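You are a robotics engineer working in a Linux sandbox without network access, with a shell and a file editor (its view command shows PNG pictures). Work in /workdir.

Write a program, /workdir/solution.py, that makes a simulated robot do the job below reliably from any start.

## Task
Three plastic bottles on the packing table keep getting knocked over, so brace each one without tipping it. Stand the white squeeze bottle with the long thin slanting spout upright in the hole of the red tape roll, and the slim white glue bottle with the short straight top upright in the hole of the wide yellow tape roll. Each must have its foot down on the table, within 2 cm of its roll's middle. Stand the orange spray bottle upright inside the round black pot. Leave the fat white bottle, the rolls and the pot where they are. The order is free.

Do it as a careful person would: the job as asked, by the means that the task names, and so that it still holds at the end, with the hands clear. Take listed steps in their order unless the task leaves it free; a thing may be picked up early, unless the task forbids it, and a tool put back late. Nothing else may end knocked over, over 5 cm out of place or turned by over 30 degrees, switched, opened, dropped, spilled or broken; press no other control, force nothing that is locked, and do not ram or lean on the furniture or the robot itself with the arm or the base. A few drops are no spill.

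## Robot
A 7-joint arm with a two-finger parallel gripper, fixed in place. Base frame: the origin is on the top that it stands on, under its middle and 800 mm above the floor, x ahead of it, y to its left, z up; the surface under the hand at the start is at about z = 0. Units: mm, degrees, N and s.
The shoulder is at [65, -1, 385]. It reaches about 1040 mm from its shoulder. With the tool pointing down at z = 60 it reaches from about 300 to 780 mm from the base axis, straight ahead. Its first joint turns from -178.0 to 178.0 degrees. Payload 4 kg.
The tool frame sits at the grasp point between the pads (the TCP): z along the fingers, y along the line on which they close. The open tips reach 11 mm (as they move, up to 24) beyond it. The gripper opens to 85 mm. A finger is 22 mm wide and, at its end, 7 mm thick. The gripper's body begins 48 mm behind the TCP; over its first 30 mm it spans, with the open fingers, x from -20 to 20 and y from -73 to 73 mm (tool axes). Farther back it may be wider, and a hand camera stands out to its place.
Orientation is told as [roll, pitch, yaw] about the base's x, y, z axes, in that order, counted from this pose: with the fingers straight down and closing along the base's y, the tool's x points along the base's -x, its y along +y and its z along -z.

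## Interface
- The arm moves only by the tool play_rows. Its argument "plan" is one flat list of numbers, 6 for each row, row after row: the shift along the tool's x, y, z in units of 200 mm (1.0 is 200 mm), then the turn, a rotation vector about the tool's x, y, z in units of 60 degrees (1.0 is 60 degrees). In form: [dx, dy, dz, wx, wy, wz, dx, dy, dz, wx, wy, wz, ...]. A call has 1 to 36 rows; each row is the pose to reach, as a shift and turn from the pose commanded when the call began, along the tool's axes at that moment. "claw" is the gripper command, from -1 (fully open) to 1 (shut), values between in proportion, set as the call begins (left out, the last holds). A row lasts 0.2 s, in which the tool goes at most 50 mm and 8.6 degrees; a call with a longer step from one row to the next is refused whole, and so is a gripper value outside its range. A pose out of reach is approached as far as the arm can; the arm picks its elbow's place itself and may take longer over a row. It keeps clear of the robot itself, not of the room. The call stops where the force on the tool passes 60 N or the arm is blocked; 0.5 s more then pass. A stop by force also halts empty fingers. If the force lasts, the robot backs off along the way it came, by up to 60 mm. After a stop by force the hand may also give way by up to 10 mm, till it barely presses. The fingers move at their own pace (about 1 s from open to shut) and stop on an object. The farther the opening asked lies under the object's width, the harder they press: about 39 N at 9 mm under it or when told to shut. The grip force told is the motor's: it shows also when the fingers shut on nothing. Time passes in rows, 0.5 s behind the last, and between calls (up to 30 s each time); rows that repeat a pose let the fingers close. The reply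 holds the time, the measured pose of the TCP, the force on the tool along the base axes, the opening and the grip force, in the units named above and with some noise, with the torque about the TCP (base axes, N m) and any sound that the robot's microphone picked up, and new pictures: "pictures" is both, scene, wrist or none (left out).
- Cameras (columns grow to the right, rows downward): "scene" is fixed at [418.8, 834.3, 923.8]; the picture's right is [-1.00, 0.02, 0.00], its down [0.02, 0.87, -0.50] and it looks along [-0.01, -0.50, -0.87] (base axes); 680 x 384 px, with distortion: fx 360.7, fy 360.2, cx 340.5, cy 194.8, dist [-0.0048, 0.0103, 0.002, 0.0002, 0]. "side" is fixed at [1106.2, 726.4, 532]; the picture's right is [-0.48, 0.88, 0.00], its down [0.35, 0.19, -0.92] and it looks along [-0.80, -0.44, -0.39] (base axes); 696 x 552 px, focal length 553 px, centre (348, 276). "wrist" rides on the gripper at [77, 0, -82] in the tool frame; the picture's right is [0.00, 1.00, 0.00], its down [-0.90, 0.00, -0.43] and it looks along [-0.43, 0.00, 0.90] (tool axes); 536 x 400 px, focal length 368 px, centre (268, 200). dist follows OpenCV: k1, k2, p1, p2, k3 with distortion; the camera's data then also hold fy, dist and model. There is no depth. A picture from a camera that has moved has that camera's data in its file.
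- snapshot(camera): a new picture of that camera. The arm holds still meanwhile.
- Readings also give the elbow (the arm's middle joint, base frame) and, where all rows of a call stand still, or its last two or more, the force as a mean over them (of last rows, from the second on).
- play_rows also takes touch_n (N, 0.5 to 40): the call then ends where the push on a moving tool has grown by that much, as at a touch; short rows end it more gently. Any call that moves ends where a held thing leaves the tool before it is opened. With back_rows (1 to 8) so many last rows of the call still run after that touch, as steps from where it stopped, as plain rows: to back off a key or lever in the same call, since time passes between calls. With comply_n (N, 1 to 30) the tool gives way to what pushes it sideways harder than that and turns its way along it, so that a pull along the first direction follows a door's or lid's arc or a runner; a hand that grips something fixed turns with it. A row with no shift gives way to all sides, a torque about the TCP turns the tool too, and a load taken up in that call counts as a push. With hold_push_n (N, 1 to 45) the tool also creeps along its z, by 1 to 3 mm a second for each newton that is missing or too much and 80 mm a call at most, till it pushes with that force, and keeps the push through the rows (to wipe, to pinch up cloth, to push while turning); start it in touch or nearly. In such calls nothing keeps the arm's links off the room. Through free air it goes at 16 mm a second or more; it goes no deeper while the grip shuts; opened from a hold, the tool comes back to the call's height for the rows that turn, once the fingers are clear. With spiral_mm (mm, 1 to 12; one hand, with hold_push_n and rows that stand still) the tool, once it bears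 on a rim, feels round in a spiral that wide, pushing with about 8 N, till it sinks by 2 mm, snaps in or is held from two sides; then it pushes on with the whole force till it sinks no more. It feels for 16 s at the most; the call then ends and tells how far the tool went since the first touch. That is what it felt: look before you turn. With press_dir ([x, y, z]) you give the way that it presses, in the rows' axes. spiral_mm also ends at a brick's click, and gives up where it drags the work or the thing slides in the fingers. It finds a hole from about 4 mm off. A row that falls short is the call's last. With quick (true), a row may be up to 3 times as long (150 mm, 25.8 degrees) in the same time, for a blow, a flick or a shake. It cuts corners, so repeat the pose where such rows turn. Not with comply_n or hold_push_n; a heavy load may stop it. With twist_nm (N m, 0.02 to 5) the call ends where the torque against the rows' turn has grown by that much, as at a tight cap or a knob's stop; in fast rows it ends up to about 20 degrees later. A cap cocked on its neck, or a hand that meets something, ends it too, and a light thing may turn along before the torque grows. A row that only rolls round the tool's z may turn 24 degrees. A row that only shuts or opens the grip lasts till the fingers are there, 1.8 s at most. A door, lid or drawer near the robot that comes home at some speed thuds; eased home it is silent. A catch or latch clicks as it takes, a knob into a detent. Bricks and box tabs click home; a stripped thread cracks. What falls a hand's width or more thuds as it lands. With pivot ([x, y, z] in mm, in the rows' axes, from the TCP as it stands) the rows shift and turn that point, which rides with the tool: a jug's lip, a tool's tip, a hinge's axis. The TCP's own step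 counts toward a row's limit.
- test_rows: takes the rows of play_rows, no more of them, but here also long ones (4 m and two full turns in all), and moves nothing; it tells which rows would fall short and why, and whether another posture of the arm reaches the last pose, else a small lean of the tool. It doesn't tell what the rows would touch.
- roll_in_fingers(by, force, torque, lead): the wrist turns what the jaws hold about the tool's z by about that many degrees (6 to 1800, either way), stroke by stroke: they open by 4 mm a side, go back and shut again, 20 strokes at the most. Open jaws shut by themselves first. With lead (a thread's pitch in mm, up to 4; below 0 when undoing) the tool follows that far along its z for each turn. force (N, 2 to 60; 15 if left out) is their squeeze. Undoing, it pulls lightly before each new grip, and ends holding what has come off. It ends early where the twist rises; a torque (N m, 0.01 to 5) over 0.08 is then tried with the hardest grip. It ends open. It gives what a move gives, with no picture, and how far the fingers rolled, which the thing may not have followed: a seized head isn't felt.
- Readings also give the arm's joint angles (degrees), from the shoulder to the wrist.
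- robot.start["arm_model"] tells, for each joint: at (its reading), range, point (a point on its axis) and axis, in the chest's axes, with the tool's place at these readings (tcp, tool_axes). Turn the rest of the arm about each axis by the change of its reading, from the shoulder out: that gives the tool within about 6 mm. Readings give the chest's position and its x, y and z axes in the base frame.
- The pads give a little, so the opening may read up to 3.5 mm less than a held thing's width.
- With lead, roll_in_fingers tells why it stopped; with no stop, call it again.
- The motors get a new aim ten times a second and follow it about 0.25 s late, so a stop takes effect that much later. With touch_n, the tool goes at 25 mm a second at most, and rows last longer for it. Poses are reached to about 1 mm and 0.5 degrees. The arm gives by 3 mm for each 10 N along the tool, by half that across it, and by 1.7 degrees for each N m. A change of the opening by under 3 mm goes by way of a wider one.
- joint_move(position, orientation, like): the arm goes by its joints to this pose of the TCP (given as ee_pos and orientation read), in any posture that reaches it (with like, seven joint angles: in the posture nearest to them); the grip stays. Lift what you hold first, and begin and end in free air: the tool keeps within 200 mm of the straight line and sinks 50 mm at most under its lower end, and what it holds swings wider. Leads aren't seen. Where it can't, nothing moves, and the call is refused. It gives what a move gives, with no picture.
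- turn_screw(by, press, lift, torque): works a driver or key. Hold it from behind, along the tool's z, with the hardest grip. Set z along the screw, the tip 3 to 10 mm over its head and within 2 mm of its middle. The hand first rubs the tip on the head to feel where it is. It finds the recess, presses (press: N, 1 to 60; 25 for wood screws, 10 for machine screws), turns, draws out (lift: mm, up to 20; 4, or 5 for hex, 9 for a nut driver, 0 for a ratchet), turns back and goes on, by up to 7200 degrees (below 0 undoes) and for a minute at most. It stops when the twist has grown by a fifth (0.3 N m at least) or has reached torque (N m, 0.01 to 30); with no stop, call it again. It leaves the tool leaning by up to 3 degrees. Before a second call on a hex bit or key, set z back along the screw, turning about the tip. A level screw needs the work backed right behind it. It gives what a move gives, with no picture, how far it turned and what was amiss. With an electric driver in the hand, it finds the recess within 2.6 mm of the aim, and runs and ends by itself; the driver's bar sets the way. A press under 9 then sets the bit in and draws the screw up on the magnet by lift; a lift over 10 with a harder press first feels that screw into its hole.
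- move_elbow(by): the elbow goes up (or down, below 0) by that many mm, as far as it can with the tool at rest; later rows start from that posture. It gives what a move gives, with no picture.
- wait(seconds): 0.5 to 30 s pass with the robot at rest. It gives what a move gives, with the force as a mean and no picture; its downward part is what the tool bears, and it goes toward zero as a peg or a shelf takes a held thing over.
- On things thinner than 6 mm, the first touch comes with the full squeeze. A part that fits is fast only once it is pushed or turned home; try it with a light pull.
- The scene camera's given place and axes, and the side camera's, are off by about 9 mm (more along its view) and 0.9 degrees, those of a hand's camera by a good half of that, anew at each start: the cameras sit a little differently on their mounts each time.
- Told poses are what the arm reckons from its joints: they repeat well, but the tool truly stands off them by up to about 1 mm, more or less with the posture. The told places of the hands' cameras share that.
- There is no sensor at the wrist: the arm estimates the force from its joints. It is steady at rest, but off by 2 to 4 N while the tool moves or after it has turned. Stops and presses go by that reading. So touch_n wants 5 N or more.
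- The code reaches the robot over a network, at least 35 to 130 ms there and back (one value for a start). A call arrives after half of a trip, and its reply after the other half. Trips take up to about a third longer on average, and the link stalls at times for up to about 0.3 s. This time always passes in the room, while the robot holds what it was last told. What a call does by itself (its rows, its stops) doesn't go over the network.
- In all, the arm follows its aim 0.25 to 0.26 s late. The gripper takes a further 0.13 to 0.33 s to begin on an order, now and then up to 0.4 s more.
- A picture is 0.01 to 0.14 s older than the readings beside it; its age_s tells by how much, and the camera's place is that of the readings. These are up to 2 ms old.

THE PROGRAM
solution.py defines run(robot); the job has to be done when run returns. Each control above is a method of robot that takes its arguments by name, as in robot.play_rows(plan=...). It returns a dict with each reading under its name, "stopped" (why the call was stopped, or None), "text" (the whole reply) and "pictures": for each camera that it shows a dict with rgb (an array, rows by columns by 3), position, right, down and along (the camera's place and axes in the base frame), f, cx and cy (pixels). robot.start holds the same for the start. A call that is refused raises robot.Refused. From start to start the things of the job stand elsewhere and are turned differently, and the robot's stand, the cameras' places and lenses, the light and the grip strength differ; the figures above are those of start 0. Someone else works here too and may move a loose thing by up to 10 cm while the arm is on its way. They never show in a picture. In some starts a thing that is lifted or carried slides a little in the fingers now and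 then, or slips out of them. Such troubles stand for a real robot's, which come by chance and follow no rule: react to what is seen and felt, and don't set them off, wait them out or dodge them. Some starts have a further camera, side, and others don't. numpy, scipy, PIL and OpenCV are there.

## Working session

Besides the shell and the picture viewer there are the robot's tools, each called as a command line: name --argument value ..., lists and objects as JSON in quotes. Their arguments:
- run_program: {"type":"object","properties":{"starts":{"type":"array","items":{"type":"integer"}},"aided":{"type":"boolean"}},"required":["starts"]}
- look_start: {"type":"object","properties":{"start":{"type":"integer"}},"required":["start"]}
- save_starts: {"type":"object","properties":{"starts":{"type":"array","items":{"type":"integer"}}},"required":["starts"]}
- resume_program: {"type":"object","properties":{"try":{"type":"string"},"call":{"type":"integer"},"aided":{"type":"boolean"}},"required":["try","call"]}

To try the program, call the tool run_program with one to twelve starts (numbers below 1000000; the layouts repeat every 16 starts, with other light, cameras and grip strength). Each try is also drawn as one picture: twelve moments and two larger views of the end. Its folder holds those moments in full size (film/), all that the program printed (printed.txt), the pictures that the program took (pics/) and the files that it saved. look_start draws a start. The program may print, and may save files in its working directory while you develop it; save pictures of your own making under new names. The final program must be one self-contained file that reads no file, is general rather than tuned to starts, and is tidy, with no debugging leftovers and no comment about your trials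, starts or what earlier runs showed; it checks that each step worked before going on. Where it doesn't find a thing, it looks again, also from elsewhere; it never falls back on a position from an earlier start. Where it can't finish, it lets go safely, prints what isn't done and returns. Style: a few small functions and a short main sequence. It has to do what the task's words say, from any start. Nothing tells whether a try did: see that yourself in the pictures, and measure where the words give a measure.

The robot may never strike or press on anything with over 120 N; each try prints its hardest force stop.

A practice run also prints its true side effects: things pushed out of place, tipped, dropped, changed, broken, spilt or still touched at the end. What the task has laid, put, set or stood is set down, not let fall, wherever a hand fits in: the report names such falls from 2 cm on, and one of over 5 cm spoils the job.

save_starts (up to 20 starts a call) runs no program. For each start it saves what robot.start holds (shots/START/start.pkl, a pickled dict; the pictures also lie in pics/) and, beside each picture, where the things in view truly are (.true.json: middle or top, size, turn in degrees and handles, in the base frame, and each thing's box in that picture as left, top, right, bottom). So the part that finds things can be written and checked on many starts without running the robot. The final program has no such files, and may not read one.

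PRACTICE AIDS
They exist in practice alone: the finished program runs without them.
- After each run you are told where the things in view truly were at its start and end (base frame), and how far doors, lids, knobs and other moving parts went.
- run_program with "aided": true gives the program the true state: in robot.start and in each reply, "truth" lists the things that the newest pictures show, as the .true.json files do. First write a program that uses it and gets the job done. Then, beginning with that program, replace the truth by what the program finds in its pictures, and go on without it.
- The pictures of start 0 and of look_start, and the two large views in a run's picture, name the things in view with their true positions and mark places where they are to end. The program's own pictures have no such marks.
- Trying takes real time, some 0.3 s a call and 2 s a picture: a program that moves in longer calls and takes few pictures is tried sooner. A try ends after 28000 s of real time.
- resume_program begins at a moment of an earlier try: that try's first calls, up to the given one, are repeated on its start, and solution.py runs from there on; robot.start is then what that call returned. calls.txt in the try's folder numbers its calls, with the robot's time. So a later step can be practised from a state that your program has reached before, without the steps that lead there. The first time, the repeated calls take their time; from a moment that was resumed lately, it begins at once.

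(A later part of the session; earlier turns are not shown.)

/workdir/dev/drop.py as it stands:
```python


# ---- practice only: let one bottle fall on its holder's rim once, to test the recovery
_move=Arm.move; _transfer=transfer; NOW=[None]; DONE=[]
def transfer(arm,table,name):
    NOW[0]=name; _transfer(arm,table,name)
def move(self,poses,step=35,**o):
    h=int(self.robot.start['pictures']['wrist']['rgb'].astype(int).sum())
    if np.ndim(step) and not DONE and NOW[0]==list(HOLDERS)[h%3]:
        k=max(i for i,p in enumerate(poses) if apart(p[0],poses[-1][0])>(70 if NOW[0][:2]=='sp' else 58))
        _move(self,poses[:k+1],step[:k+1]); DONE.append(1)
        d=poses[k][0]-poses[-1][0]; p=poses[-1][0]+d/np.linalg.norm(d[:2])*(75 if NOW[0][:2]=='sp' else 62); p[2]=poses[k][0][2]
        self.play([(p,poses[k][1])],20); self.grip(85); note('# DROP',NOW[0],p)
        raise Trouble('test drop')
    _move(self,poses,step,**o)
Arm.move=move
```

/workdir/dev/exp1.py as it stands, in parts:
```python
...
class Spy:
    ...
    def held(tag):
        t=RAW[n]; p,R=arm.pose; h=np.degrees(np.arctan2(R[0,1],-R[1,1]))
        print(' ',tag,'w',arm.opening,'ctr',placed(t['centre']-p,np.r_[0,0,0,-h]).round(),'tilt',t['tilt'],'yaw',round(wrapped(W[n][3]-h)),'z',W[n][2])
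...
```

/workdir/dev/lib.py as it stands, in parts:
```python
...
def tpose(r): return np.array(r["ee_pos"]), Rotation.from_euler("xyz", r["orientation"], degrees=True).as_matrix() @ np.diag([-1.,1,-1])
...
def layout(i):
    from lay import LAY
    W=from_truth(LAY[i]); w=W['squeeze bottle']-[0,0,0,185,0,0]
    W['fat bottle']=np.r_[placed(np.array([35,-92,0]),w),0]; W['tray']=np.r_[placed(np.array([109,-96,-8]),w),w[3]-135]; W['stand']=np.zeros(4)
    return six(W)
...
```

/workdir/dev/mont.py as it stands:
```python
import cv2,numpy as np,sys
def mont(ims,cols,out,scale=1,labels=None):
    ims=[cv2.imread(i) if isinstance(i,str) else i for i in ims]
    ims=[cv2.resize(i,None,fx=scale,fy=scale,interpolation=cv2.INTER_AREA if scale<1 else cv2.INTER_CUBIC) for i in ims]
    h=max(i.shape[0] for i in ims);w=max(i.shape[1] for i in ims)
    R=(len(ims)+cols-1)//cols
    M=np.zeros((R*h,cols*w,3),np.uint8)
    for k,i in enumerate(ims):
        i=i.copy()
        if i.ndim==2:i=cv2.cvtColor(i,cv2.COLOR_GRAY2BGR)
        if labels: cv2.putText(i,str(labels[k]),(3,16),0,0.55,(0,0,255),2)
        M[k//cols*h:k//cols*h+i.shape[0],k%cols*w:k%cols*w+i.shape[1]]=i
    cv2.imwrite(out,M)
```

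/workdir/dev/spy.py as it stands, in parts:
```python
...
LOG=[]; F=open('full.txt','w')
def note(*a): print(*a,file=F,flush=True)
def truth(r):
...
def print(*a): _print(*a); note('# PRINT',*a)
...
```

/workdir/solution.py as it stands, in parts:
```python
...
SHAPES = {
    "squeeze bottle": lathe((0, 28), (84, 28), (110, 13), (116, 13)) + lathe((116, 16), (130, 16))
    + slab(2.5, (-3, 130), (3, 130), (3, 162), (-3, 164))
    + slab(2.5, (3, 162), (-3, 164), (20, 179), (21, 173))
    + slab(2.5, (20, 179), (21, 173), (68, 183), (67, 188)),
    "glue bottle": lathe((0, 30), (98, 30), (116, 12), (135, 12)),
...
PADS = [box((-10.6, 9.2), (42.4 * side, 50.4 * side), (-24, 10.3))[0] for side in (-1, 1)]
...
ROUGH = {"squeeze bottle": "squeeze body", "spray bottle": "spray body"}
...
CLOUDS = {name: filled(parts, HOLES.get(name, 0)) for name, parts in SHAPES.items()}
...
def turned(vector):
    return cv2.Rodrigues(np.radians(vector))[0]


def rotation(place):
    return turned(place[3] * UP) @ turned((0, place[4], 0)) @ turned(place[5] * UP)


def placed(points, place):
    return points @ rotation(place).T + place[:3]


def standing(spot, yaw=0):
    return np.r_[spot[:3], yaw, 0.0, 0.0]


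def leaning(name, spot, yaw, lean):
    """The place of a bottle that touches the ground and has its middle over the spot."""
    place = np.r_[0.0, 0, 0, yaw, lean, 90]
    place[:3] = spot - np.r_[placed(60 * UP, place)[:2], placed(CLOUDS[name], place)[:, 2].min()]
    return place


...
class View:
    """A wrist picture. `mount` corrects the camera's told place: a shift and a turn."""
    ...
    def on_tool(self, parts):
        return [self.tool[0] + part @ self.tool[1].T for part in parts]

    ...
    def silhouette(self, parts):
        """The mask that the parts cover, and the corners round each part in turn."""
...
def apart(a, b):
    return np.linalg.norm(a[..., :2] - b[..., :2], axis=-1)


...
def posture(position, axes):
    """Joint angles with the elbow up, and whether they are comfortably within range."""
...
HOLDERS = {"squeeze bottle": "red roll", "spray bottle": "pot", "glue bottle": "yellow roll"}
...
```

```bash
cd /workdir/dev; export OMP_NUM_THREADS=1 OPENBLAS_NUM_THREADS=1; sed -i 's/^def note(\*a): print(/def note(*a): _print(/' spy.py
cat > mock.py <<'E'
# offline smoke test: python mock.py LAYOUT [event]  (runs ../solution.py on a crude kinematic fake)
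from lib import *
import runpy,os
W=layout(int(sys.argv[1])); EV=sys.argv[2:]; 
COL={'red roll':(200,40,40),'yellow roll':(200,190,90),'pot':(40,40,40),'spray bottle':(230,120,30),'coder':(60,60,60),'tray':(20,110,210)}
class Fake:
    class Refused(Exception): pass
    def __init__(s): s.p=np.array([80.,452,308]); s.R=np.diag([-1.,1,-1]); s.w=85; s.t=0; s.held=None; s.start=s.read()
    def read(s,stopped=None):
        s.t+=3
        return {'time_s':s.t,'ee_pos':s.p.round(1).tolist(),'orientation':Rotation.from_matrix(s.R*(-1,1,-1)).as_euler('xyz',degrees=True),'gripper_width':s.w,'finger_force':30*(s.w<2 or bool(s.held)),'stopped':stopped,'ft_force':[0,0,0],'joint angles':(posture(s.p,s.R)[0]+[0,0,20,0,0,0,0]).round().tolist(),'pictures':{'wrist':{'rgb':np.zeros((2,2,3))}}}
    def move_elbow(s,by): return s.read()
    def joint_move(s,position,orientation,like): s.p,s.R=tpose({'ee_pos':position,'orientation':orientation}); return s.read()
    def drop(s):
        n=s.held[0]; p=W[n]; s.held=None; g=np.r_[p[:2],4*(apart(p,W['pot'])<30)]
        W[n]=standing(g,p[3]+p[5]) if p[4]<15 and p[2]<20 else leaning(ROUGH.get(n,n),np.array([680,30,0]),170 if p[2]<60 else 20,90)
    def play_rows(s,plan,claw=None,touch_n=None):
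        if claw is not None:
            w=(1-claw)*42.5
            if s.held and w>s.w: s.drop()
            if not s.held:
                for n in HOLDERS:
                    l=(s.p-W[n][:3])@rotation(W[n]); c=CLOUDS[n]; c=c[abs(c[:,2]-l[2])<8]
                    if np.hypot(*l[:2])<20 and len(c):
                        d=np.ptp(c@rotation(W[n]).T@s.R[:,1]) if n[:2]!='sp' else 25
                        if w<d<s.w: s.held=[n,(W[n][:3]-s.p)@s.R,s.R.T@rotation(W[n]),0]; w=d
                s.w=w
        p0,R0=s.p,s.R; rows=np.reshape(plan,(-1,6)); d=np.diff(np.vstack([np.zeros(6),rows]),axis=0)
        assert len(rows)<=36 and np.linalg.norm(d[:,:3],axis=1).max()<=.25
        for r in rows:
            s.p,s.R=p0+R0@r[:3]*200,R0@turned(r[3:]*60)
            if s.held:
                n,o,R,_=s.held; s.held[3]+=1; W[n]=np.r_[s.p+s.R@o,Rotation.from_matrix(s.R@R).as_euler('ZYZ',degrees=True)]
                if touch_n and placed(CLOUDS[ROUGH.get(n,n)],W[n])[:,2].min()<4: return s.read('touch')
                if s.held[3]==12 and EV:
                    e=EV.pop(0)
                    if e=='slip': s.drop(); s.w=0; return s.read('the held thing left')
                    if e=='sag': s.w=5; s.held[1]=o-40*s.R[2]
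        return s.read()
    def snapshot(s,camera):
        ax=s.R@np.array([[0,1,0],[-.903,0,-.43],[-.43,0,.903]]).T; im=np.full((400,536,3),185,np.uint8)
        pic=dict(rgb=im,position=s.p+s.R@[77,0,-82],right=ax[:,0],down=ax[:,1],along=ax[:,2],f=368,cx=268,cy=200)
        v=View(pic,(s.p,s.R),s.w,np.zeros(6))
        P=[(placed(q,p),COL.get(n,(235,235,235))) for n,p in W.items() if n!='stand' for q in SHAPES[n]]+[(q,(70,70,70)) for q in v.on_tool(PADS) if s.w>80]
        for q,c in sorted(P,key=lambda a:-np.linalg.norm(a[0].mean(0)-pic['position'])): im[v.silhouette([q])[0]>0]=c
        return {'pictures':{'wrist':pic}}
import warnings; warnings.simplefilter('ignore')
d='/tmp/mock'+sys.argv[1]; os.makedirs(d,exist_ok=True); os.chdir(d); r=Fake()
runpy.run_path('/workdir/solution.py')['run'](r)
print('mock end',r.t,[(round(apart(W[n],W[h])),round(W[n][4])) for n,h in HOLDERS.items()])
E
cat p[1-9]_*.py spy.py drop.py > ../solution.py; time (timeout 550 python mock.py 5 sag > a.txt 2>&1 & timeout 550 python mock.py 2 slip > b.txt 2>&1; wait); tail -n 12 a.txt b.txt | cut -c1-200
```

```text
==> a.txt <==
squeeze bottle: test drop
mock end 630 [(0, 0), (0, 0), (0, 0)]

==> b.txt <==
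squeeze bottle: the held thing left
squeeze bottle: test drop
squeeze bottle: the hand has no room
squeeze bottle: the bottle is not where it was
mock end 966 [(0, 0), (0, 0), (1, 0)]
real	8m40.402s
user	11m24.280s
sys	0m1.390s
```

run_program --starts '[32,34,35,36,37,38,25,44,46]' --aided true

```text
start 32: the program ran to its end; ended at 1149 s after 304 calls; force stops 0; side effects: none; picture: runs/013_start32/film.png
truly, at the start (base frame, mm): wash bottle middle [454.0, 670.0, 102.0], turned 5.0 degrees; packing table middle [1053.0, 545.0, -400.0], turned -135.0 degrees; glue bottle middle [767.0, 197.0, 68.0], turned 61.0 degrees; small spray bottle middle [612.0, 169.0, 112.0], turned 133.0 degrees; small spray bottle trigger middle [633.0, 147.0, 180.0], turned to -0.0 degrees (shut 0.0, open 20.0); hand coder middle [404.0, 148.0, 103.0], turned -135.0 degrees; roll of packing tape middle [441.0, 407.0, 25.0], turned -135.0 degrees; alcohol bottle middle [509.0, 580.0, 103.0], turned -135.0 degrees; slop pot middle [198.0, 247.0, 50.0], turned -120.0 degrees; tape roll middle [231.0, 405.0, 24.0], turned -135.0 degrees; sorting tray middle [583.0, 576.0, 58.0], turned -135.0 degrees
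truly, at the end (base frame, mm): wash bottle middle [246.0, 397.0, 94.0], turned 158.0 degrees; packing table middle [1053.0, 545.0, -400.0], turned -135.0 degrees; glue bottle middle [440.0, 413.0, 68.0], turned 147.0 degrees; small spray bottle middle [201.0, 239.0, 116.0], turned 133.0 degrees; small spray bottle trigger middle [222.0, 217.0, 184.0], turned to -0.0 degrees (shut 0.0, open 20.0); tape roll middle [231.0, 405.0, 24.0], turned -135.0 degrees; hand coder middle [404.0, 148.0, 103.0], turned -135.0 degrees; slop pot middle [198.0, 248.0, 50.0], turned -120.0 degrees; roll of packing tape middle [442.0, 411.0, 25.0], turned -135.0 degrees; alcohol bottle middle [511.0, 581.0, 103.0], turned -135.0 degrees
truly, parts that move: small spray bottle trigger turns from 0 (shut) to 20 (open) degrees: -0 at the start, -0 to -0 on the way, -0 at the end
spray bottle: test drop

start 34: the program ran to its end; ended at 1191 s after 268 calls; force stops 0; side effects: none; picture: runs/013_start34/film.png
truly, at the start (base frame, mm): wash bottle middle [524.0, 670.0, 102.0], turned 5.0 degrees; packing table middle [1124.0, 545.0, -400.0], turned -135.0 degrees; glue bottle middle [630.0, 55.0, 68.0], turned 156.0 degrees; small spray bottle middle [920.0, 243.0, 112.0], turned 101.0 degrees; slop pot top [252.0, 444.0, 4.0], turned -79.0 degrees; hand coder middle [474.0, 148.0, 103.0], turned -135.0 degrees; coiled green belt middle [665.0, -269.0, 10.0], turned -135.0 degrees
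truly, at the end (base frame, mm): wash bottle middle [540.0, 267.0, 94.0], turned -40.0 degrees; packing table middle [1124.0, 545.0, -400.0], turned -135.0 degrees; glue bottle middle [749.0, 265.0, 68.0], turned -5.0 degrees; small spray bottle middle [248.0, 465.0, 116.0], turned -78.0 degrees; hand coder middle [474.0, 148.0, 103.0], turned -135.0 degrees; tape roll middle [556.0, 254.0, 24.0], turned -135.0 degrees; roll of packing tape middle [749.0, 265.0, 25.0], turned -135.0 degrees; alcohol bottle middle [580.0, 580.0, 103.0], turned -135.0 degrees; small spray bottle trigger middle [242.0, 495.0, 184.0], turned to -0.0 degrees (shut 0.0, open 20.0)
truly, parts that move: small spray bottle trigger turns from 0 (shut) to 20 (open) degrees: -0 at the start, -0 to -0 on the way, -0 at the end
glue bottle: test drop

start 35: the program ran to its end; ended at 1702 s after 409 calls; force stops 0; side effects: hand coder tipped; spray bottle tipped; tape roll was pushed out of place; hand coder was pushed out of place; spray bottle was dropped, not set down; picture: runs/013_start35/film.png
truly, at the start (base frame, mm): wash bottle middle [489.0, 705.0, 102.0], turned 5.0 degrees; packing table middle [1089.0, 580.0, -400.0], turned -135.0 degrees; glue bottle middle [958.0, 80.0, 68.0], turned -149.0 degrees; small spray bottle middle [891.0, 454.0, 112.0], turned 143.0 degrees; slop pot top [242.0, 211.0, 4.0], turned -116.0 degrees; hand coder middle [439.0, 183.0, 103.0], turned -135.0 degrees; coiled green belt middle [629.0, -233.0, 10.0], turned -135.0 degrees
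truly, at the end (base frame, mm): wash bottle middle [290.0, 616.0, 103.0], turned 155.0 degrees; packing table middle [1089.0, 580.0, -400.0], turned -135.0 degrees; glue bottle middle [487.0, 317.0, 68.0], turned 172.0 degrees; small spray bottle middle [359.0, 83.0, 22.0], turned 144.0 degrees; slop pot top [242.0, 210.0, 4.0], turned -116.0 degrees; slop pot middle [242.0, 210.0, 50.0], turned -116.0 degrees; roll of packing tape middle [486.0, 318.0, 25.0], turned -130.0 degrees; tape roll middle [281.0, 598.0, 24.0], turned -132.0 degrees; alcohol bottle middle [544.0, 615.0, 103.0], turned -135.0 degrees; small spray bottle trigger middle [424.0, 120.0, 16.0], turned to -0.0 degrees (shut 0.0, open 20.0)
truly, parts that move: small spray bottle trigger turns from 0 (shut) to 20 (open) degrees: -0 at the start, -0 to -0 on the way, -0 at the end
spray bottle: stopped in row 14: the held thing left the tool
spray bottle: test drop
spray bottle: the hand did not arrive
spray bottle: the hand has no room
glue bottle: stopped in row 8: the held thing left the tool
CAP

start 36: the program ran to its end; ended at 1701 s after 354 calls; force stops 0; side effects: spray bottle tipped; spray bottle on the floor; spray bottle was dropped, not set down; picture: runs/013_start36/film.png
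truly, at the start (base frame, mm): wash bottle middle [454.0, 670.0, 102.0], turned 5.0 degrees; packing table middle [1053.0, 545.0, -400.0], turned -135.0 degrees; glue bottle middle [692.0, 316.0, 68.0], turned -173.0 degrees; small spray bottle middle [651.0, 156.0, 112.0], turned -131.0 degrees; small spray bottle trigger middle [671.0, 179.0, 180.0], turned to -0.0 degrees (shut 0.0, open 20.0); hand coder middle [404.0, 148.0, 103.0], turned -135.0 degrees; coiled green belt middle [594.0, -269.0, 10.0], turned -135.0 degrees; roll of packing tape middle [553.0, 290.0, 25.0], turned -135.0 degrees
truly, at the end (base frame, mm): wash bottle middle [378.0, 390.0, 94.0], turned 7.0 degrees; packing table middle [1053.0, 545.0, -400.0], turned -135.0 degrees; glue bottle middle [692.0, 316.0, 68.0], turned -173.0 degrees; small spray bottle middle [-134.0, 580.0, -778.0], turned -97.0 degrees; hand coder middle [404.0, 148.0, 103.0], turned -135.0 degrees; tape roll middle [399.0, 393.0, 24.0], turned -135.0 degrees; roll of packing tape middle [553.0, 290.0, 25.0], turned -135.0 degrees; alcohol bottle middle [509.0, 580.0, 103.0], turned -135.0 degrees
truly, parts that move: small spray bottle trigger turns from 0 (shut) to 20 (open) degrees: -0 at the start, -0 to -0 on the way, -0 at the end
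spray bottle: test drop
spray bottle: the bottle is not where it was
spray bottle: the bottle is not where it was
spray bottle: the bottle is not where it was
CAP

start 37: the program ran to its end; ended at 1331 s after 339 calls; force stops 0; side effects: tape roll was pushed out of place; picture: runs/013_start37/film.png
truly, at the start (base frame, mm): wash bottle middle [418.0, 705.0, 102.0], turned 5.0 degrees; packing table middle [1018.0, 580.0, -400.0], turned -135.0 degrees; glue bottle middle [793.0, 81.0, 68.0], turned -171.0 degrees; small spray bottle middle [654.0, 294.0, 112.0], turned 28.0 degrees; small spray bottle trigger middle [627.0, 280.0, 180.0], turned to -0.0 degrees (shut 0.0, open 20.0); hand coder middle [368.0, 183.0, 103.0], turned -135.0 degrees; roll of packing tape middle [532.0, 228.0, 25.0], turned -135.0 degrees; tape roll middle [366.0, 477.0, 24.0], turned -135.0 degrees; alcohol bottle middle [474.0, 615.0, 103.0], turned -135.0 degrees
truly, at the end (base frame, mm): wash bottle middle [404.0, 407.0, 94.0], turned 99.0 degrees; packing table middle [1018.0, 580.0, -400.0], turned -135.0 degrees; glue bottle middle [533.0, 228.0, 68.0], turned -60.0 degrees; small spray bottle middle [151.0, 310.0, 116.0], turned 137.0 degrees; small spray bottle trigger middle [174.0, 290.0, 184.0], turned to -0.0 degrees (shut 0.0, open 20.0); hand coder middle [368.0, 183.0, 103.0], turned -135.0 degrees; tape roll middle [400.0, 426.0, 24.0], turned -133.0 degrees; roll of packing tape middle [532.0, 228.0, 25.0], turned -135.0 degrees; slop pot middle [149.0, 312.0, 50.0], turned -67.0 degrees
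truly, parts that move: small spray bottle trigger turns from 0 (shut) to 20 (open) degrees: -0 at the start, -0 to -0 on the way, -0 at the end
squeeze bottle: stopped in row 11: the held thing left the tool
squeeze bottle: test drop
glue bottle: stopped in row 9: the held thing left the tool

start 38: the program ran to its end; ended at 1668 s after 418 calls; force stops 0; side effects: none; picture: runs/013_start38/film.png
truly, at the start (base frame, mm): wash bottle middle [418.0, 705.0, 102.0], turned 5.0 degrees; packing table middle [1018.0, 580.0, -400.0], turned -135.0 degrees; glue bottle middle [725.0, 173.0, 68.0], turned -70.0 degrees; small spray bottle middle [778.0, 436.0, 112.0], turned 52.0 degrees; slop pot top [133.0, 368.0, 4.0], turned 8.0 degrees; hand coder middle [368.0, 183.0, 103.0], turned -135.0 degrees; roll of packing tape middle [401.0, 446.0, 25.0], turned -135.0 degrees; slop pot middle [133.0, 368.0, 50.0], turned 8.0 degrees; tape roll middle [307.0, 542.0, 24.0], turned -135.0 degrees; alcohol bottle middle [474.0, 615.0, 103.0], turned -135.0 degrees; small spray bottle trigger middle [759.0, 412.0, 180.0], turned to -0.0 degrees (shut 0.0, open 20.0); sorting tray middle [548.0, 612.0, 58.0], turned -135.0 degrees
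truly, at the end (base frame, mm): wash bottle middle [286.0, 545.0, 94.0], turned -6.0 degrees; packing table middle [1018.0, 580.0, -400.0], turned -135.0 degrees; glue bottle middle [400.0, 447.0, 68.0], turned 79.0 degrees; small spray bottle middle [141.0, 361.0, 116.0], turned 133.0 degrees; small spray bottle trigger middle [161.0, 339.0, 184.0], turned to -0.0 degrees (shut 0.0, open 20.0); slop pot middle [133.0, 368.0, 50.0], turned 8.0 degrees; hand coder middle [368.0, 183.0, 103.0], turned -135.0 degrees; tape roll middle [307.0, 542.0, 24.0], turned -135.0 degrees; roll of packing tape middle [401.0, 446.0, 25.0], turned -135.0 degrees; alcohol bottle middle [474.0, 615.0, 103.0], turned -135.0 degrees
truly, parts that move: small spray bottle trigger turns from 0 (shut) to 20 (open) degrees: -0 at the start, -0 to -0 on the way, -0 at the end
spray bottle: stopped in row 1: the held thing left the tool
glue bottle: test drop
glue bottle: stopped in row 14: the held thing left the tool
glue bottle: stopped in row 7: the held thing left the tool
glue bottle: stopped in row 13: the held thing left the tool

start 25: the program ran to its end; ended at 1455 s after 353 calls; force stops 0; side effects: none; picture: runs/013_start25/film.png
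truly, at the start (base frame, mm): wash bottle middle [489.0, 635.0, 102.0], turned 5.0 degrees; packing table middle [1089.0, 509.0, -400.0], turned -135.0 degrees; glue bottle middle [653.0, 40.0, 68.0], turned 41.0 degrees; small spray bottle middle [849.0, 46.0, 112.0], turned 126.0 degrees; slop pot top [300.0, 488.0, 4.0], turned 83.0 degrees; slop pot middle [300.0, 488.0, 50.0], turned 83.0 degrees; tape roll middle [223.0, 332.0, 24.0], turned -135.0 degrees; alcohol bottle middle [544.0, 545.0, 103.0], turned -135.0 degrees; hand coder middle [439.0, 113.0, 103.0], turned -135.0 degrees; roll of packing tape middle [478.0, 216.0, 25.0], turned -135.0 degrees; sorting tray middle [619.0, 541.0, 58.0], turned -135.0 degrees
truly, at the end (base frame, mm): wash bottle middle [241.0, 319.0, 94.0], turned 140.0 degrees; packing table middle [1089.0, 509.0, -400.0], turned -135.0 degrees; glue bottle middle [480.0, 217.0, 68.0], turned -73.0 degrees; small spray bottle middle [309.0, 491.0, 116.0], turned -143.0 degrees; hand coder middle [439.0, 113.0, 103.0], turned -135.0 degrees; small spray bottle trigger middle [333.0, 510.0, 184.0], turned to -0.0 degrees (shut 0.0, open 20.0); tape roll middle [223.0, 332.0, 24.0], turned -135.0 degrees; roll of packing tape middle [477.0, 217.0, 25.0], turned -135.0 degrees; slop pot middle [300.0, 488.0, 50.0], turned 83.0 degrees
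truly, parts that move: small spray bottle trigger turns from 0 (shut) to 20 (open) degrees: -0 at the start, -0 to -0 on the way, -0 at the end
spray bottle: stopped in row 7: the held thing left the tool
glue bottle: stopped in row 6: the held thing left the tool
glue bottle: test drop
glue bottle: stopped in row 16: the held thing left the tool
glue bottle: stopped in row 7: the held thing left the tool

start 44: the program ran to its end; ended at 1477 s after 301 calls; force stops 0; side effects: spray bottle tipped; wide tape was pushed out of place; spray bottle was dropped, not set down; picture: runs/013_start44/film.png
truly, at the start (base frame, mm): wash bottle middle [489.0, 635.0, 102.0], turned 5.0 degrees; packing table middle [1089.0, 509.0, -400.0], turned -135.0 degrees; glue bottle middle [752.0, 157.0, 68.0], turned 166.0 degrees; small spray bottle middle [857.0, 348.0, 112.0], turned 62.0 degrees; slop pot top [385.0, 404.0, 4.0], turned -113.0 degrees; slop pot middle [385.0, 404.0, 50.0], turned -113.0 degrees; alcohol bottle middle [544.0, 544.0, 103.0], turned -135.0 degrees; tape roll middle [267.0, 200.0, 24.0], turned -135.0 degrees; hand coder middle [439.0, 113.0, 103.0], turned -135.0 degrees; sorting tray middle [619.0, 541.0, 58.0], turned -135.0 degrees
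truly, at the end (base frame, mm): wash bottle middle [252.0, 215.0, 94.0], turned -45.0 degrees; packing table middle [1089.0, 509.0, -400.0], turned -135.0 degrees; glue bottle middle [592.0, 185.0, 68.0], turned -98.0 degrees; small spray bottle middle [500.0, 145.0, 22.0], turned 14.0 degrees; slop pot top [383.0, 408.0, 4.0], turned -107.0 degrees; hand coder middle [437.0, 109.0, 103.0], turned -138.0 degrees; tape roll middle [267.0, 200.0, 24.0], turned -135.0 degrees; slop pot middle [383.0, 408.0, 50.0], turned -107.0 degrees; small spray bottle trigger middle [487.0, 72.0, 16.0], turned to -0.0 degrees (shut 0.0, open 20.0); roll of packing tape middle [594.0, 184.0, 25.0], turned -137.0 degrees
truly, parts that move: small spray bottle trigger turns from 0 (shut) to 20 (open) degrees: -0 at the start, -0 to -0 on the way, -0 at the end
spray bottle: test drop
spray bottle: the hand has no room
glue bottle: stopped in row 9: the held thing left the tool
spray bottle: the hand has no room
spray bottle: the hand has no room
Not done: the spray bottle does not stand in the pot.

start 46: the program ran to its end; ended at 1701 s after 307 calls; force stops 0; side effects: spray bottle tipped; spray bottle was dropped, not set down; picture: runs/013_start46/film.png
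truly, at the start (base frame, mm): wash bottle middle [795.0, 153.0, 102.0], turned -40.0 degrees; packing table middle [1130.0, -360.0, -400.0], turned -180.0 degrees; glue bottle middle [572.0, -536.0, 68.0], turned 31.0 degrees; small spray bottle middle [873.0, -286.0, 112.0], turned 111.0 degrees; slop pot top [411.0, 57.0, 4.0], turned -45.0 degrees; hand coder middle [390.0, -181.0, 103.0], turned -180.0 degrees; roll of packing tape middle [542.0, -367.0, 25.0], turned -180.0 degrees; tape roll middle [619.0, -37.0, 24.0], turned -180.0 degrees; slop pot middle [411.0, 57.0, 50.0], turned -45.0 degrees
truly, at the end (base frame, mm): wash bottle middle [602.0, -27.0, 94.0], turned -27.0 degrees; packing table middle [1130.0, -360.0, -400.0], turned -180.0 degrees; glue bottle middle [526.0, -372.0, 68.0], turned 7.0 degrees; small spray bottle middle [634.0, -408.0, 22.0], turned 160.0 degrees; slop pot top [398.0, 70.0, 4.0], turned -45.0 degrees; hand coder middle [390.0, -181.0, 103.0], turned -180.0 degrees; slop pot middle [398.0, 70.0, 50.0], turned -45.0 degrees; tape roll middle [619.0, -37.0, 24.0], turned -180.0 degrees; roll of packing tape middle [526.0, -372.0, 25.0], turned -177.0 degrees
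truly, parts that move: small spray bottle trigger turns from 0 (shut) to 20 (open) degrees: -0 at the start, -0 to -0 on the way, -0 at the end
spray bottle: test drop
spray bottle: the bottle is not where it was
spray bottle: stopped in row 9: the held thing left the tool
spray bottle: the hand has no room
spray bottle: the hand has no room
CAP
```

```bash
cd /workdir/dev; wc -l p[1-9]_*.py spy.py drop.py; cat p1_*.py p2_*.py
```

```text
  174 p1_shapes.py
  234 p2_see.py
  323 p3_plan.py
  108 p4_arm.py
  133 p5_table.py
  111 p6_job.py
   45 spy.py
   16 drop.py
 1144 total
"""Stand three bottles upright in their holders: two tape rolls and a pot.

Things are found by fitting their outlines to pictures of the wrist camera.
A thing's place is [x, y, z, yaw, lean, spin]: the middle of its foot, its turn
about the vertical, its lean that way, and its turn about its own axis. The tool's
pose is (position, axes). Units are mm and degrees; pixels are complex numbers.
"""
from collections import namedtuple
from contextlib import contextmanager, suppress
from functools import cache, cached_property
from itertools import cycle, product

import cv2
import numpy as np
from scipy import ndimage
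from scipy.spatial.transform import Rotation, Slerp


# ---------------------------------------------------------------- shapes

def ring(z, radius, across=None):
    angle = np.linspace(0, 2 * np.pi, 32, endpoint=False)
    return np.c_[radius * np.cos(angle), (across or radius) * np.sin(angle), np.full(32, z)]


def lathe(*rings):
    """Convex parts between successive rings (z, radius[, radius across])."""
    return [np.vstack([ring(*low), ring(*high)]) for low, high in zip(rings, rings[1:])]


def slab(half, *corners):
    """A convex part with these (x, z) corners, reaching `half` to either side."""
    return [np.array([(x, y, z) for x, z in corners for y in (-half, half)], float)]


def box(xs, ys, zs):
    return [np.array([(x, y, z) for x in xs for y in ys for z in zs], float)]


SHAPES = {
    "squeeze bottle": lathe((0, 28), (84, 28), (110, 13), (116, 13)) + lathe((116, 16), (130, 16))
    + slab(2.5, (-3, 130), (3, 130), (3, 162), (-3, 164))
    + slab(2.5, (3, 162), (-3, 164), (20, 179), (21, 173))
    + slab(2.5, (20, 179), (21, 173), (68, 183), (67, 188)),
    "glue bottle": lathe((0, 30), (98, 30), (116, 12), (135, 12)),
    "spray bottle": lathe((0, 41, 26), (80, 41, 26), (140, 13.5), (163, 13.5))
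    + lathe((163, 16.5), (180, 16.5))
    + slab(6, (37, 156), (45, 156), (46, 172), (39, 200), (30, 200))
    + slab(11, (44, 201), (44, 224), (-27, 222), (-41, 190), (-36, 180))
    + box((44, 58), (-8, 8), (207, 223)),
    "squeeze body": lathe((0, 28), (84, 28), (108, 15), (130, 16)),
    "spray body": lathe((0, 41, 26), (80, 41, 26), (140, 14), (180, 16)),
    "fat bottle": lathe((0, 47), (128, 47), (165, 19), (172, 19)) + lathe((172, 22), (190, 22)),
    "red roll": lathe((0, 49.3), (48, 49.3)),
    "yellow roll": lathe((0, 54.6), (50, 54.6)),
    "pot": lathe((0, 53), (100, 64)),
    "coder": box((-108, -8), (-25, 25), (0, 25)) + box((-90, -45), (-20, 20), (25, 105))
    + box((-105, -12), (-24, 24), (105, 203)) + box((-12, 110), (-20, 20), (110, 150)),
    "tray": [part for side in (-1, 1) for k in range(-2, 2) for part in
             box((123 * side, 135 * side), (100 * k, 100 * k + 100), (0, 115))
             + box((67.5 * k, 67.5 * k + 67.5), (188 * side, 200 * side), (0, 115))],
    "stand": [box((x, x + 30), (-140, 200), [105])[0] for x in range(-80, 130, 30)]
    + [ring(z, 35)[::4] + (-58, 167, 0) for z in range(100, 700, 20)]
    + [ring(z, 60)[::4] + (60, 0, 0) for z in range(100, 460, 20)],
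}
PADS = [box((-10.6, 9.2), (42.4 * side, 50.4 * side), (-24, 10.3))[0] for side in (-1, 1)]
WHITE, DARK, RED, ORANGE, YELLOW, BLUE, GREEN, OTHER, ANY = 1, 2, 4, 8, 16, 32, 64, 128, 255
COLOURS = {"red roll": RED, "yellow roll": YELLOW, "pot": DARK, "spray bottle": ORANGE,
           "spray body": ORANGE, "coder": DARK, "tray": BLUE}
# Above these heights lies the part that tells a bottle from others and shows how it is turned.
TOPS = {"squeeze bottle": 140, "spray bottle": 183}
# Stand-ins without that part, for a first search that need not try every turn.
ROUGH = {"squeeze bottle": "squeeze body", "spray bottle": "spray body"}
YAWS = np.arange(0, 360, 12)
ROUGH_YAWS = {"spray bottle": YAWS[:15:2], "tray": YAWS[:15], "coder": YAWS}
HOLES = {"red roll": 41, "yellow roll": 41, "pot": 55}


def filled(parts, hole=0):
    """Points about 6 mm apart on all lines between the corners of each part."""
    lines = [np.linspace(part[:, None], part[None], int(np.ptp(part, axis=0).max() / 4) + 2)
             for part in parts]
    points = np.vstack([line.reshape(-1, 3) for line in lines])
    points = points[np.hypot(points[:, 0], points[:, 1]) >= hole]
    return points[np.unique((points / 6).round() @ (1, 1e3, 1e6), return_index=True)[1]]


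CLOUDS = {name: filled(parts, HOLES.get(name, 0)) for name, parts in SHAPES.items()}
UP = np.array([0, 0, 1.0])


def turned(vector):
    return cv2.Rodrigues(np.radians(vector))[0]


def rotation(place):
    return turned(place[3] * UP) @ turned((0, place[4], 0)) @ turned(place[5] * UP)


def placed(points, place):
    return points @ rotation(place).T + place[:3]


def standing(spot, yaw=0):
    return np.r_[spot[:3], yaw, 0.0, 0.0]


def leaning(name, spot, yaw, lean):
    """The place of a bottle that touches the ground and has its middle over the spot."""
    place = np.r_[0.0, 0, 0, yaw, lean, 90]
    place[:3] = spot - np.r_[placed(60 * UP, place)[:2], placed(CLOUDS[name], place)[:, 2].min()]
    return place


def cloud(things, without=()):
    return np.vstack([placed(CLOUDS[name], place) for name, place in things.items()
                      if name not in without])


def grid(*ranges):
    return np.stack(np.meshgrid(*ranges, indexing="ij"), axis=-1).astype(float)


def square(reach, step):
    """Level shifts of up to `reach` each way."""
    line = np.arange(-reach, reach + 1, step)
    return grid(line, line, [0]).reshape(-1, 3)


CELL = 10
TABLE = grid(np.arange(-400, 1200, CELL), np.arange(-1000, 1200, CELL), [0])[:, :, 0]


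def cell(points):
    index = np.round((points[..., :2] - TABLE[0, 0, :2]) / CELL).astype(int)
    return tuple(index[..., k].clip(0, TABLE.shape[k] - 1) for k in (0, 1))


def relief(points):
    """Height of the highest point over each cell of the table."""
    heights = np.zeros(TABLE.shape[:2])
    np.maximum.at(heights, cell(points), points[:, 2])
    return heights


def hand_links(opening):
    """One half of hand and wrist in tool axes, as rounded bars.

    Each row is: y and z of one end, y and z of the other, radius, least and greatest x.
    """
    y = opening / 2
    z = np.sqrt(57.5 ** 2 - (y - 5.5) ** 2) - 44
    knuckle = 1.25 * z - 87.6
    return np.array([
        [y + 3.5, z + 8, y + 3.5, z - 26, 3.5, -11, 11], [y + 9, z - 5, y + 9, z - 30, 4.5, -9, 9],
        [y + 8, z - 30, y + 26, z - 40, 6, -14, 14], [y + 26, z - 40, 62, knuckle, 6, -14, 14],
        [y + 8, z - 33, 13, -78, 6.5, -20, 20], [62, knuckle, 30, -84, 7, -14, 14],
        [0, -68, 10, -85, 20, -20, 20], [0, -95, 22, -90, 18, -22, 22],
        [0, -103, 5, -103, 19, -58, 0], [0, -103, 5, -103, 19, 62, 98],
        [0, -120, 1, -120, 14, 0, 70], [0, -130, 0, -280, 38, -38, 38],
        [0, -300, 0, -320, 90, -48, 48]])


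def hand_parts(links):
    return [np.vstack([box((x0, x1), (side * y - r, side * y + r), (z - r, z + r))[0]
                       for y, z in ((y0, z0), (y1, z1))])
            for y0, z0, y1, z1, r, x0, x1 in links for side in (-1, 1)]


@cache
def hand_cloud(opening):
    return filled(hand_parts(hand_links(opening)))


# ---------------------------------------------------------------- seeing

def colour_classes(rgb):
    hue, saturation, value = cv2.split(cv2.cvtColor(rgb, cv2.COLOR_RGB2HSV))
    chroma = saturation * value
    tests = {RED: ((hue < 11) | (hue > 340)) & (saturation > 0.4) & (chroma > 30),
             ORANGE: (hue < 42) & (saturation > 0.45) & (chroma > 40),
             YELLOW: (hue > 38) & (hue < 72) & (saturation > 0.27) & (chroma > 25),
             BLUE: (hue > 190) & (hue < 245) & (saturation > 0.5) & (chroma > 25),
             GREEN: (abs(hue - 135) < 50) & (saturation > value / 1000) & (chroma > 8),
             WHITE: (saturation < 0.27) & (value > 105),
             WHITE | DARK: (saturation < 0.2) & (value > 75),
             DARK: value <= 105}
    return np.select(list(tests.values()), list(tests), OTHER).astype(np.uint8)


def read(image, pixels):
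    rows, columns = image.shape[:2]
    return image[pixels.imag.clip(0, rows - 1).astype(int), pixels.real.clip(0, columns - 1).astype(int)]


class View:
    """A wrist picture. `mount` corrects the camera's told place: a shift and a turn."""

    def __init__(self, picture, tool, opening, mount):
        self.picture, self.tool, self.opening, self.mount = picture, tool, opening, mount
        self.told = np.column_stack([picture[key] for key in ("right", "down", "along")])
        rgb = cv2.GaussianBlur(picture["rgb"].astype(np.float32), (0, 0), 0.8)
        down, right = np.gradient(rgb, axis=(0, 1))
        self.slope = right + 1j * down
        doubled, energy = (self.slope ** 2).mean(2), (abs(self.slope) ** 2).mean(2)
        self.edges = ndimage.gaussian_filter(doubled, 1.5) / (ndimage.gaussian_filter(energy, 1.5) + 3)
        self.colours = np.pad(colour_classes(rgb)[2:-2, 2:-2], 2)

    @cached_property
    def usable(self):
        """The pixels that the fingers do not hide."""
        fingers = self.silhouette(self.on_tool(hand_parts(hand_links(self.opening)[:5])))[0]
        return (self.colours > 0) & (cv2.dilate(fingers, np.ones((9, 9))) == 0)

    @cached_property
    def weights(self):
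        """How much each pixel counts: in glare, a missing edge says little."""
        glare = ndimage.uniform_filter(self.picture["rgb"].min(2), 5) > 250
        return self.usable * np.where(glare, 0.2, 1).astype(np.float32)

    def on_tool(self, parts):
        return [self.tool[0] + part @ self.tool[1].T for part in parts]

    def local(self, points):
        origin = self.picture["position"] + self.told @ self.mount[:3]
        return (points - origin) @ (self.told @ turned(self.mount[3:]))

    def project(self, points):
        x, y, z = np.moveaxis(self.local(points), -1, 0)
        return (x + 1j * y) * (self.picture["f"] / z.clip(1)) + complex(self.picture["cx"], self.picture["cy"])

    def silhouette(self, parts):
        """The mask that the parts cover, and the corners round each part in turn."""
        mask, hulls = np.zeros_like(self.colours), []
        for part in parts:
            if self.local(part)[:, 2].min() > 10:
                pixels = self.project(part).view(float).reshape(-1, 2)
                hull = cv2.convexHull(pixels.astype(np.float32), returnPoints=False)[:, 0]
                cv2.fillConvexPoly(mask, pixels[hull].astype(np.int32), 1)
                hulls.append(part[np.r_[hull, hull[0]]])
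        return mask, hulls

    def outline(self, parts, spacing=5):
        """Points on the outline of the parts, and its outward normals in the picture."""
        mask, hulls = self.silhouette(parts)
        points, normals = [np.zeros((0, 3))], [np.zeros(0, complex)]
        for hull in hulls:
            way = np.r_[0, np.linalg.norm(np.diff(hull, axis=0), axis=1).cumsum()]
            marks = np.arange(spacing / 2, way[-1], spacing)
            points.append(np.column_stack([np.interp(marks, way, axis) for axis in hull.T]))
            sides = np.diff(self.project(hull))[np.searchsorted(way, marks) - 1]
            normals.append(-1j * sides / abs(sides))
        points, normals = np.vstack(points), np.concatenate(normals)
        outer = read(mask * (self.colours > 0), self.project(points) + 2 * normals) == 0
        return points[outer], normals[outer]

    def visible_outline(self, name, place, heights):
        """Points, normals and inside colours of a thing's outline, less what the relief hides."""
        points, normals = self.outline([placed(part, place) for part in SHAPES[name]], 12 if name == "tray" else 5)
        rays = np.linspace(points, self.picture["position"], 70)[2:]
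        seen = (heights[cell(rays)] <= rays[..., 2]).all(0)
        top = (points[seen] - place[:3]) @ rotation(place)[:, 2] > TOPS.get(name, np.inf)
        return points[seen], normals[seen], np.where(top, ANY, COLOURS.get(name, WHITE))

    def shows(self, point, margin):
        x, y, z = self.local(point)
        half = np.array([self.picture["cx"], self.picture["cy"]]) * z / self.picture["f"]
        return z > 0 and (np.abs([x, y]) < half + margin).all()

    def agreement(self, pixels, normals, colour):
        """Up to 1 where an edge runs along the outline with this colour inside it."""
        along = (read(self.edges, pixels) * normals.conj() ** 2).real
        return along * (read(self.colours, pixels - 2 * normals) & colour > 0)

    def nearest_edges(self, points, normals, colour, reach):
        """The likeliest edge within `reach` pixels across the outline, and a weight for it."""
        steps = np.arange(-reach, reach + 0.1, 0.5)
        pixels = self.project(points)[:, None] + steps * normals[:, None]
        at = [pixels.imag - 0.5, pixels.real - 0.5]
        slopes = np.array([ndimage.map_coordinates(self.slope[..., k], at, order=1) for k in range(3)])
        strength = np.linalg.norm((slopes * normals.conj()[:, None]).real, axis=0)
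        strength = ndimage.gaussian_filter1d(strength, 1, axis=1)
        merit = strength / (strength + 4) * np.exp(-(steps / reach) ** 2)
        merit *= strength == ndimage.maximum_filter1d(strength, 3, axis=1, mode="constant", cval=1e3)
        merit *= read(self.colours, pixels - 1.5 * normals[:, None]) & np.c_[colour] > 0
        return pixels[np.arange(len(pixels)), merit.argmax(1)], merit.max(1)


def likeness(views, name, place, heights, shifts=np.zeros((1, 3))):
    """How well the pictures show the thing at `place` plus each shift, from 0 to 1."""
    total, count = np.zeros((len(shifts), 2)), np.array([60, 20])
    for view in views:
        if view.shows(place[:3] + 60 * UP, 150):
            points, normals, colours = view.visible_outline(name, place, heights)
            pixels = view.project(points + shifts[:, None])
            weights, body_or_top = read(view.weights, pixels), np.eye(2)[1 * (colours == ANY)]
            total += view.agreement(pixels, normals, colours) * weights @ body_or_top
            count = count + weights @ body_or_top
    body, top = (total / count).clip(0).T
    return np.sqrt(body * top) if name in TOPS else body


def first(items):
    return items[0]


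def best_first(pairs):
    return sorted(pairs, key=first, reverse=True)


def best_around(views, name, places, heights, reach, step):
    """The best (likeness, place) within reach of each place, best first."""
    shifts, found = square(reach, step), []
    for place in places:
        values = likeness(views, name, place, heights, shifts)
        found.append((values.max(), place + standing(shifts[values.argmax()])))
    return best_first(found)


def seen_as(views, points, colour):
    """Whether the points have this colour in most of the pictures that show them."""
    seen = np.array([read(view.colours * view.usable, view.project(points)) for view in views])
    return (seen & colour > 0).sum(0) > 0.45 * (seen > 0).sum(0)


def settle(views, name, place, heights):
    """The best upright (likeness, place) close to a rough place."""
    yaws = YAWS if name in TOPS else place[3] + np.array([0, -4, 4])
    return best_around(views, name, [standing(place, yaw) for yaw in yaws], heights, 15, 3)[0]


def search(views, name, spots, heights):
    """Likely (likeness, place) pairs for a thing that stands within 50 mm of the spots."""
    rough = [standing(spot, yaw) for spot in spots for yaw in ROUGH_YAWS.get(name, [0])]
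    best = best_around(views, ROUGH.get(name, name), rough, 0 * heights, 49, 7)[:6]
    return [settle(views, name, place, heights) for _, place in best]


def search_fallen(views, name, spots, heights, leans=(90,)):
    """Likely (likeness, place) pairs for a bottle that leans or lies near the spots."""
    body, found = ROUGH.get(name, name), []
    rough = [leaning(body, spot, yaw, lean) for spot in spots for yaw in YAWS for lean in leans]
    nudges = grid([0], [0], (-6, 0, 6), (-4, 0, 4), (-5, 0, 5), [0]).reshape(-1, 6)
    for _, place in best_around(views, body, rough, 0 * heights, 49, 7)[:10]:
        for scale in (1, 1, 0.4):
            place = best_around(views, body, place + scale * nudges, heights, 8, 2)[0][1]
        found.append(best_around(views, name, [np.r_[place[:5], spin] for spin in YAWS + 6], heights, 4, 2)[0])
    return found


def still_there(view, name, place, heights):
    """Whether one close picture shows the thing within a few mm of its place."""
    points, normals, colours = view.visible_outline(name, place, heights)
    pixels = view.project(points + square(5, 1)[:, None])
    weights = read(view.weights, pixels)
    agreeing = view.agreement(pixels, normals, colours) * weights
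    return (agreeing.sum(1) > 0.3 * (weights.sum(1) + 5)).any()


def robust_step(residuals, values, spread):
    """One Gauss-Newton step on `values` (changed in place) that discounts outliers."""
    errors, weights = residuals()
    slopes = []
    for array, k in values:
        array[k] += 0.01
        slopes.append((residuals()[0] - errors) / 0.01)
        array[k] -= 0.01
    slopes, step = np.array(slopes), np.zeros(len(values))
    for _ in range(8):
        weighted = slopes * weights / (1 + ((errors + step @ slopes) / spread) ** 2)
        step = -np.linalg.solve(weighted @ slopes.T + 0.1 * np.eye(len(step)), weighted @ errors)
    for (array, k), change in zip(values, step):
        array[k] += change


def refine(views, things, names, calibrate=False):
    """Draw the things' outlines onto the pictures' edges; if asked, also by moving the camera."""
    values = [(things[name], k) for name in names for k in (range(6) if things[name][4] else (0, 1, 3))]
    values += [(views[0].mount, k) for k in range(6) if calibrate]
    heights = {name: relief(cloud(things, [name])) for name in names}
    for reach in (7, 5, 3, 3):
        matches = []
        for view in views:
            for name in names:
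                points, normals, colours = view.visible_outline(name, things[name], heights[name])
                pixels, weights = view.nearest_edges(points, normals, colours, reach)
                own = (points - things[name][:3]) @ rotation(things[name])
                matches.append((view, own, things[name], normals, pixels, weights * read(view.usable, pixels)))
            if calibrate:
                points, normals = view.outline(view.on_tool(PADS))
                matches.append((view, points, np.zeros(6), normals, *view.nearest_edges(points, normals, ANY, reach)))

        def residuals():
            return np.hstack([[((view.project(placed(own, place)) - pixels) * normals.conj()).real, weights]
                              for view, own, place, normals, pixels, weights in matches if weights.any()])
        robust_step(residuals, values, reach / 4)


def locate_camera(views):
    """Shift the camera until the open fingers lie where the pictures show them."""
    line = np.arange(-15, 16)
    shifts, total = grid(line, line, line).reshape(-1, 3), 0
    for view in views:
        points, normals = view.outline(view.on_tool(PADS), 4)
        total = total + view.agreement(view.project(points - (shifts @ view.told.T)[:, None]), normals, ANY).sum(1)
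    views[0].mount[:3] += shifts[total.argmax()]
```

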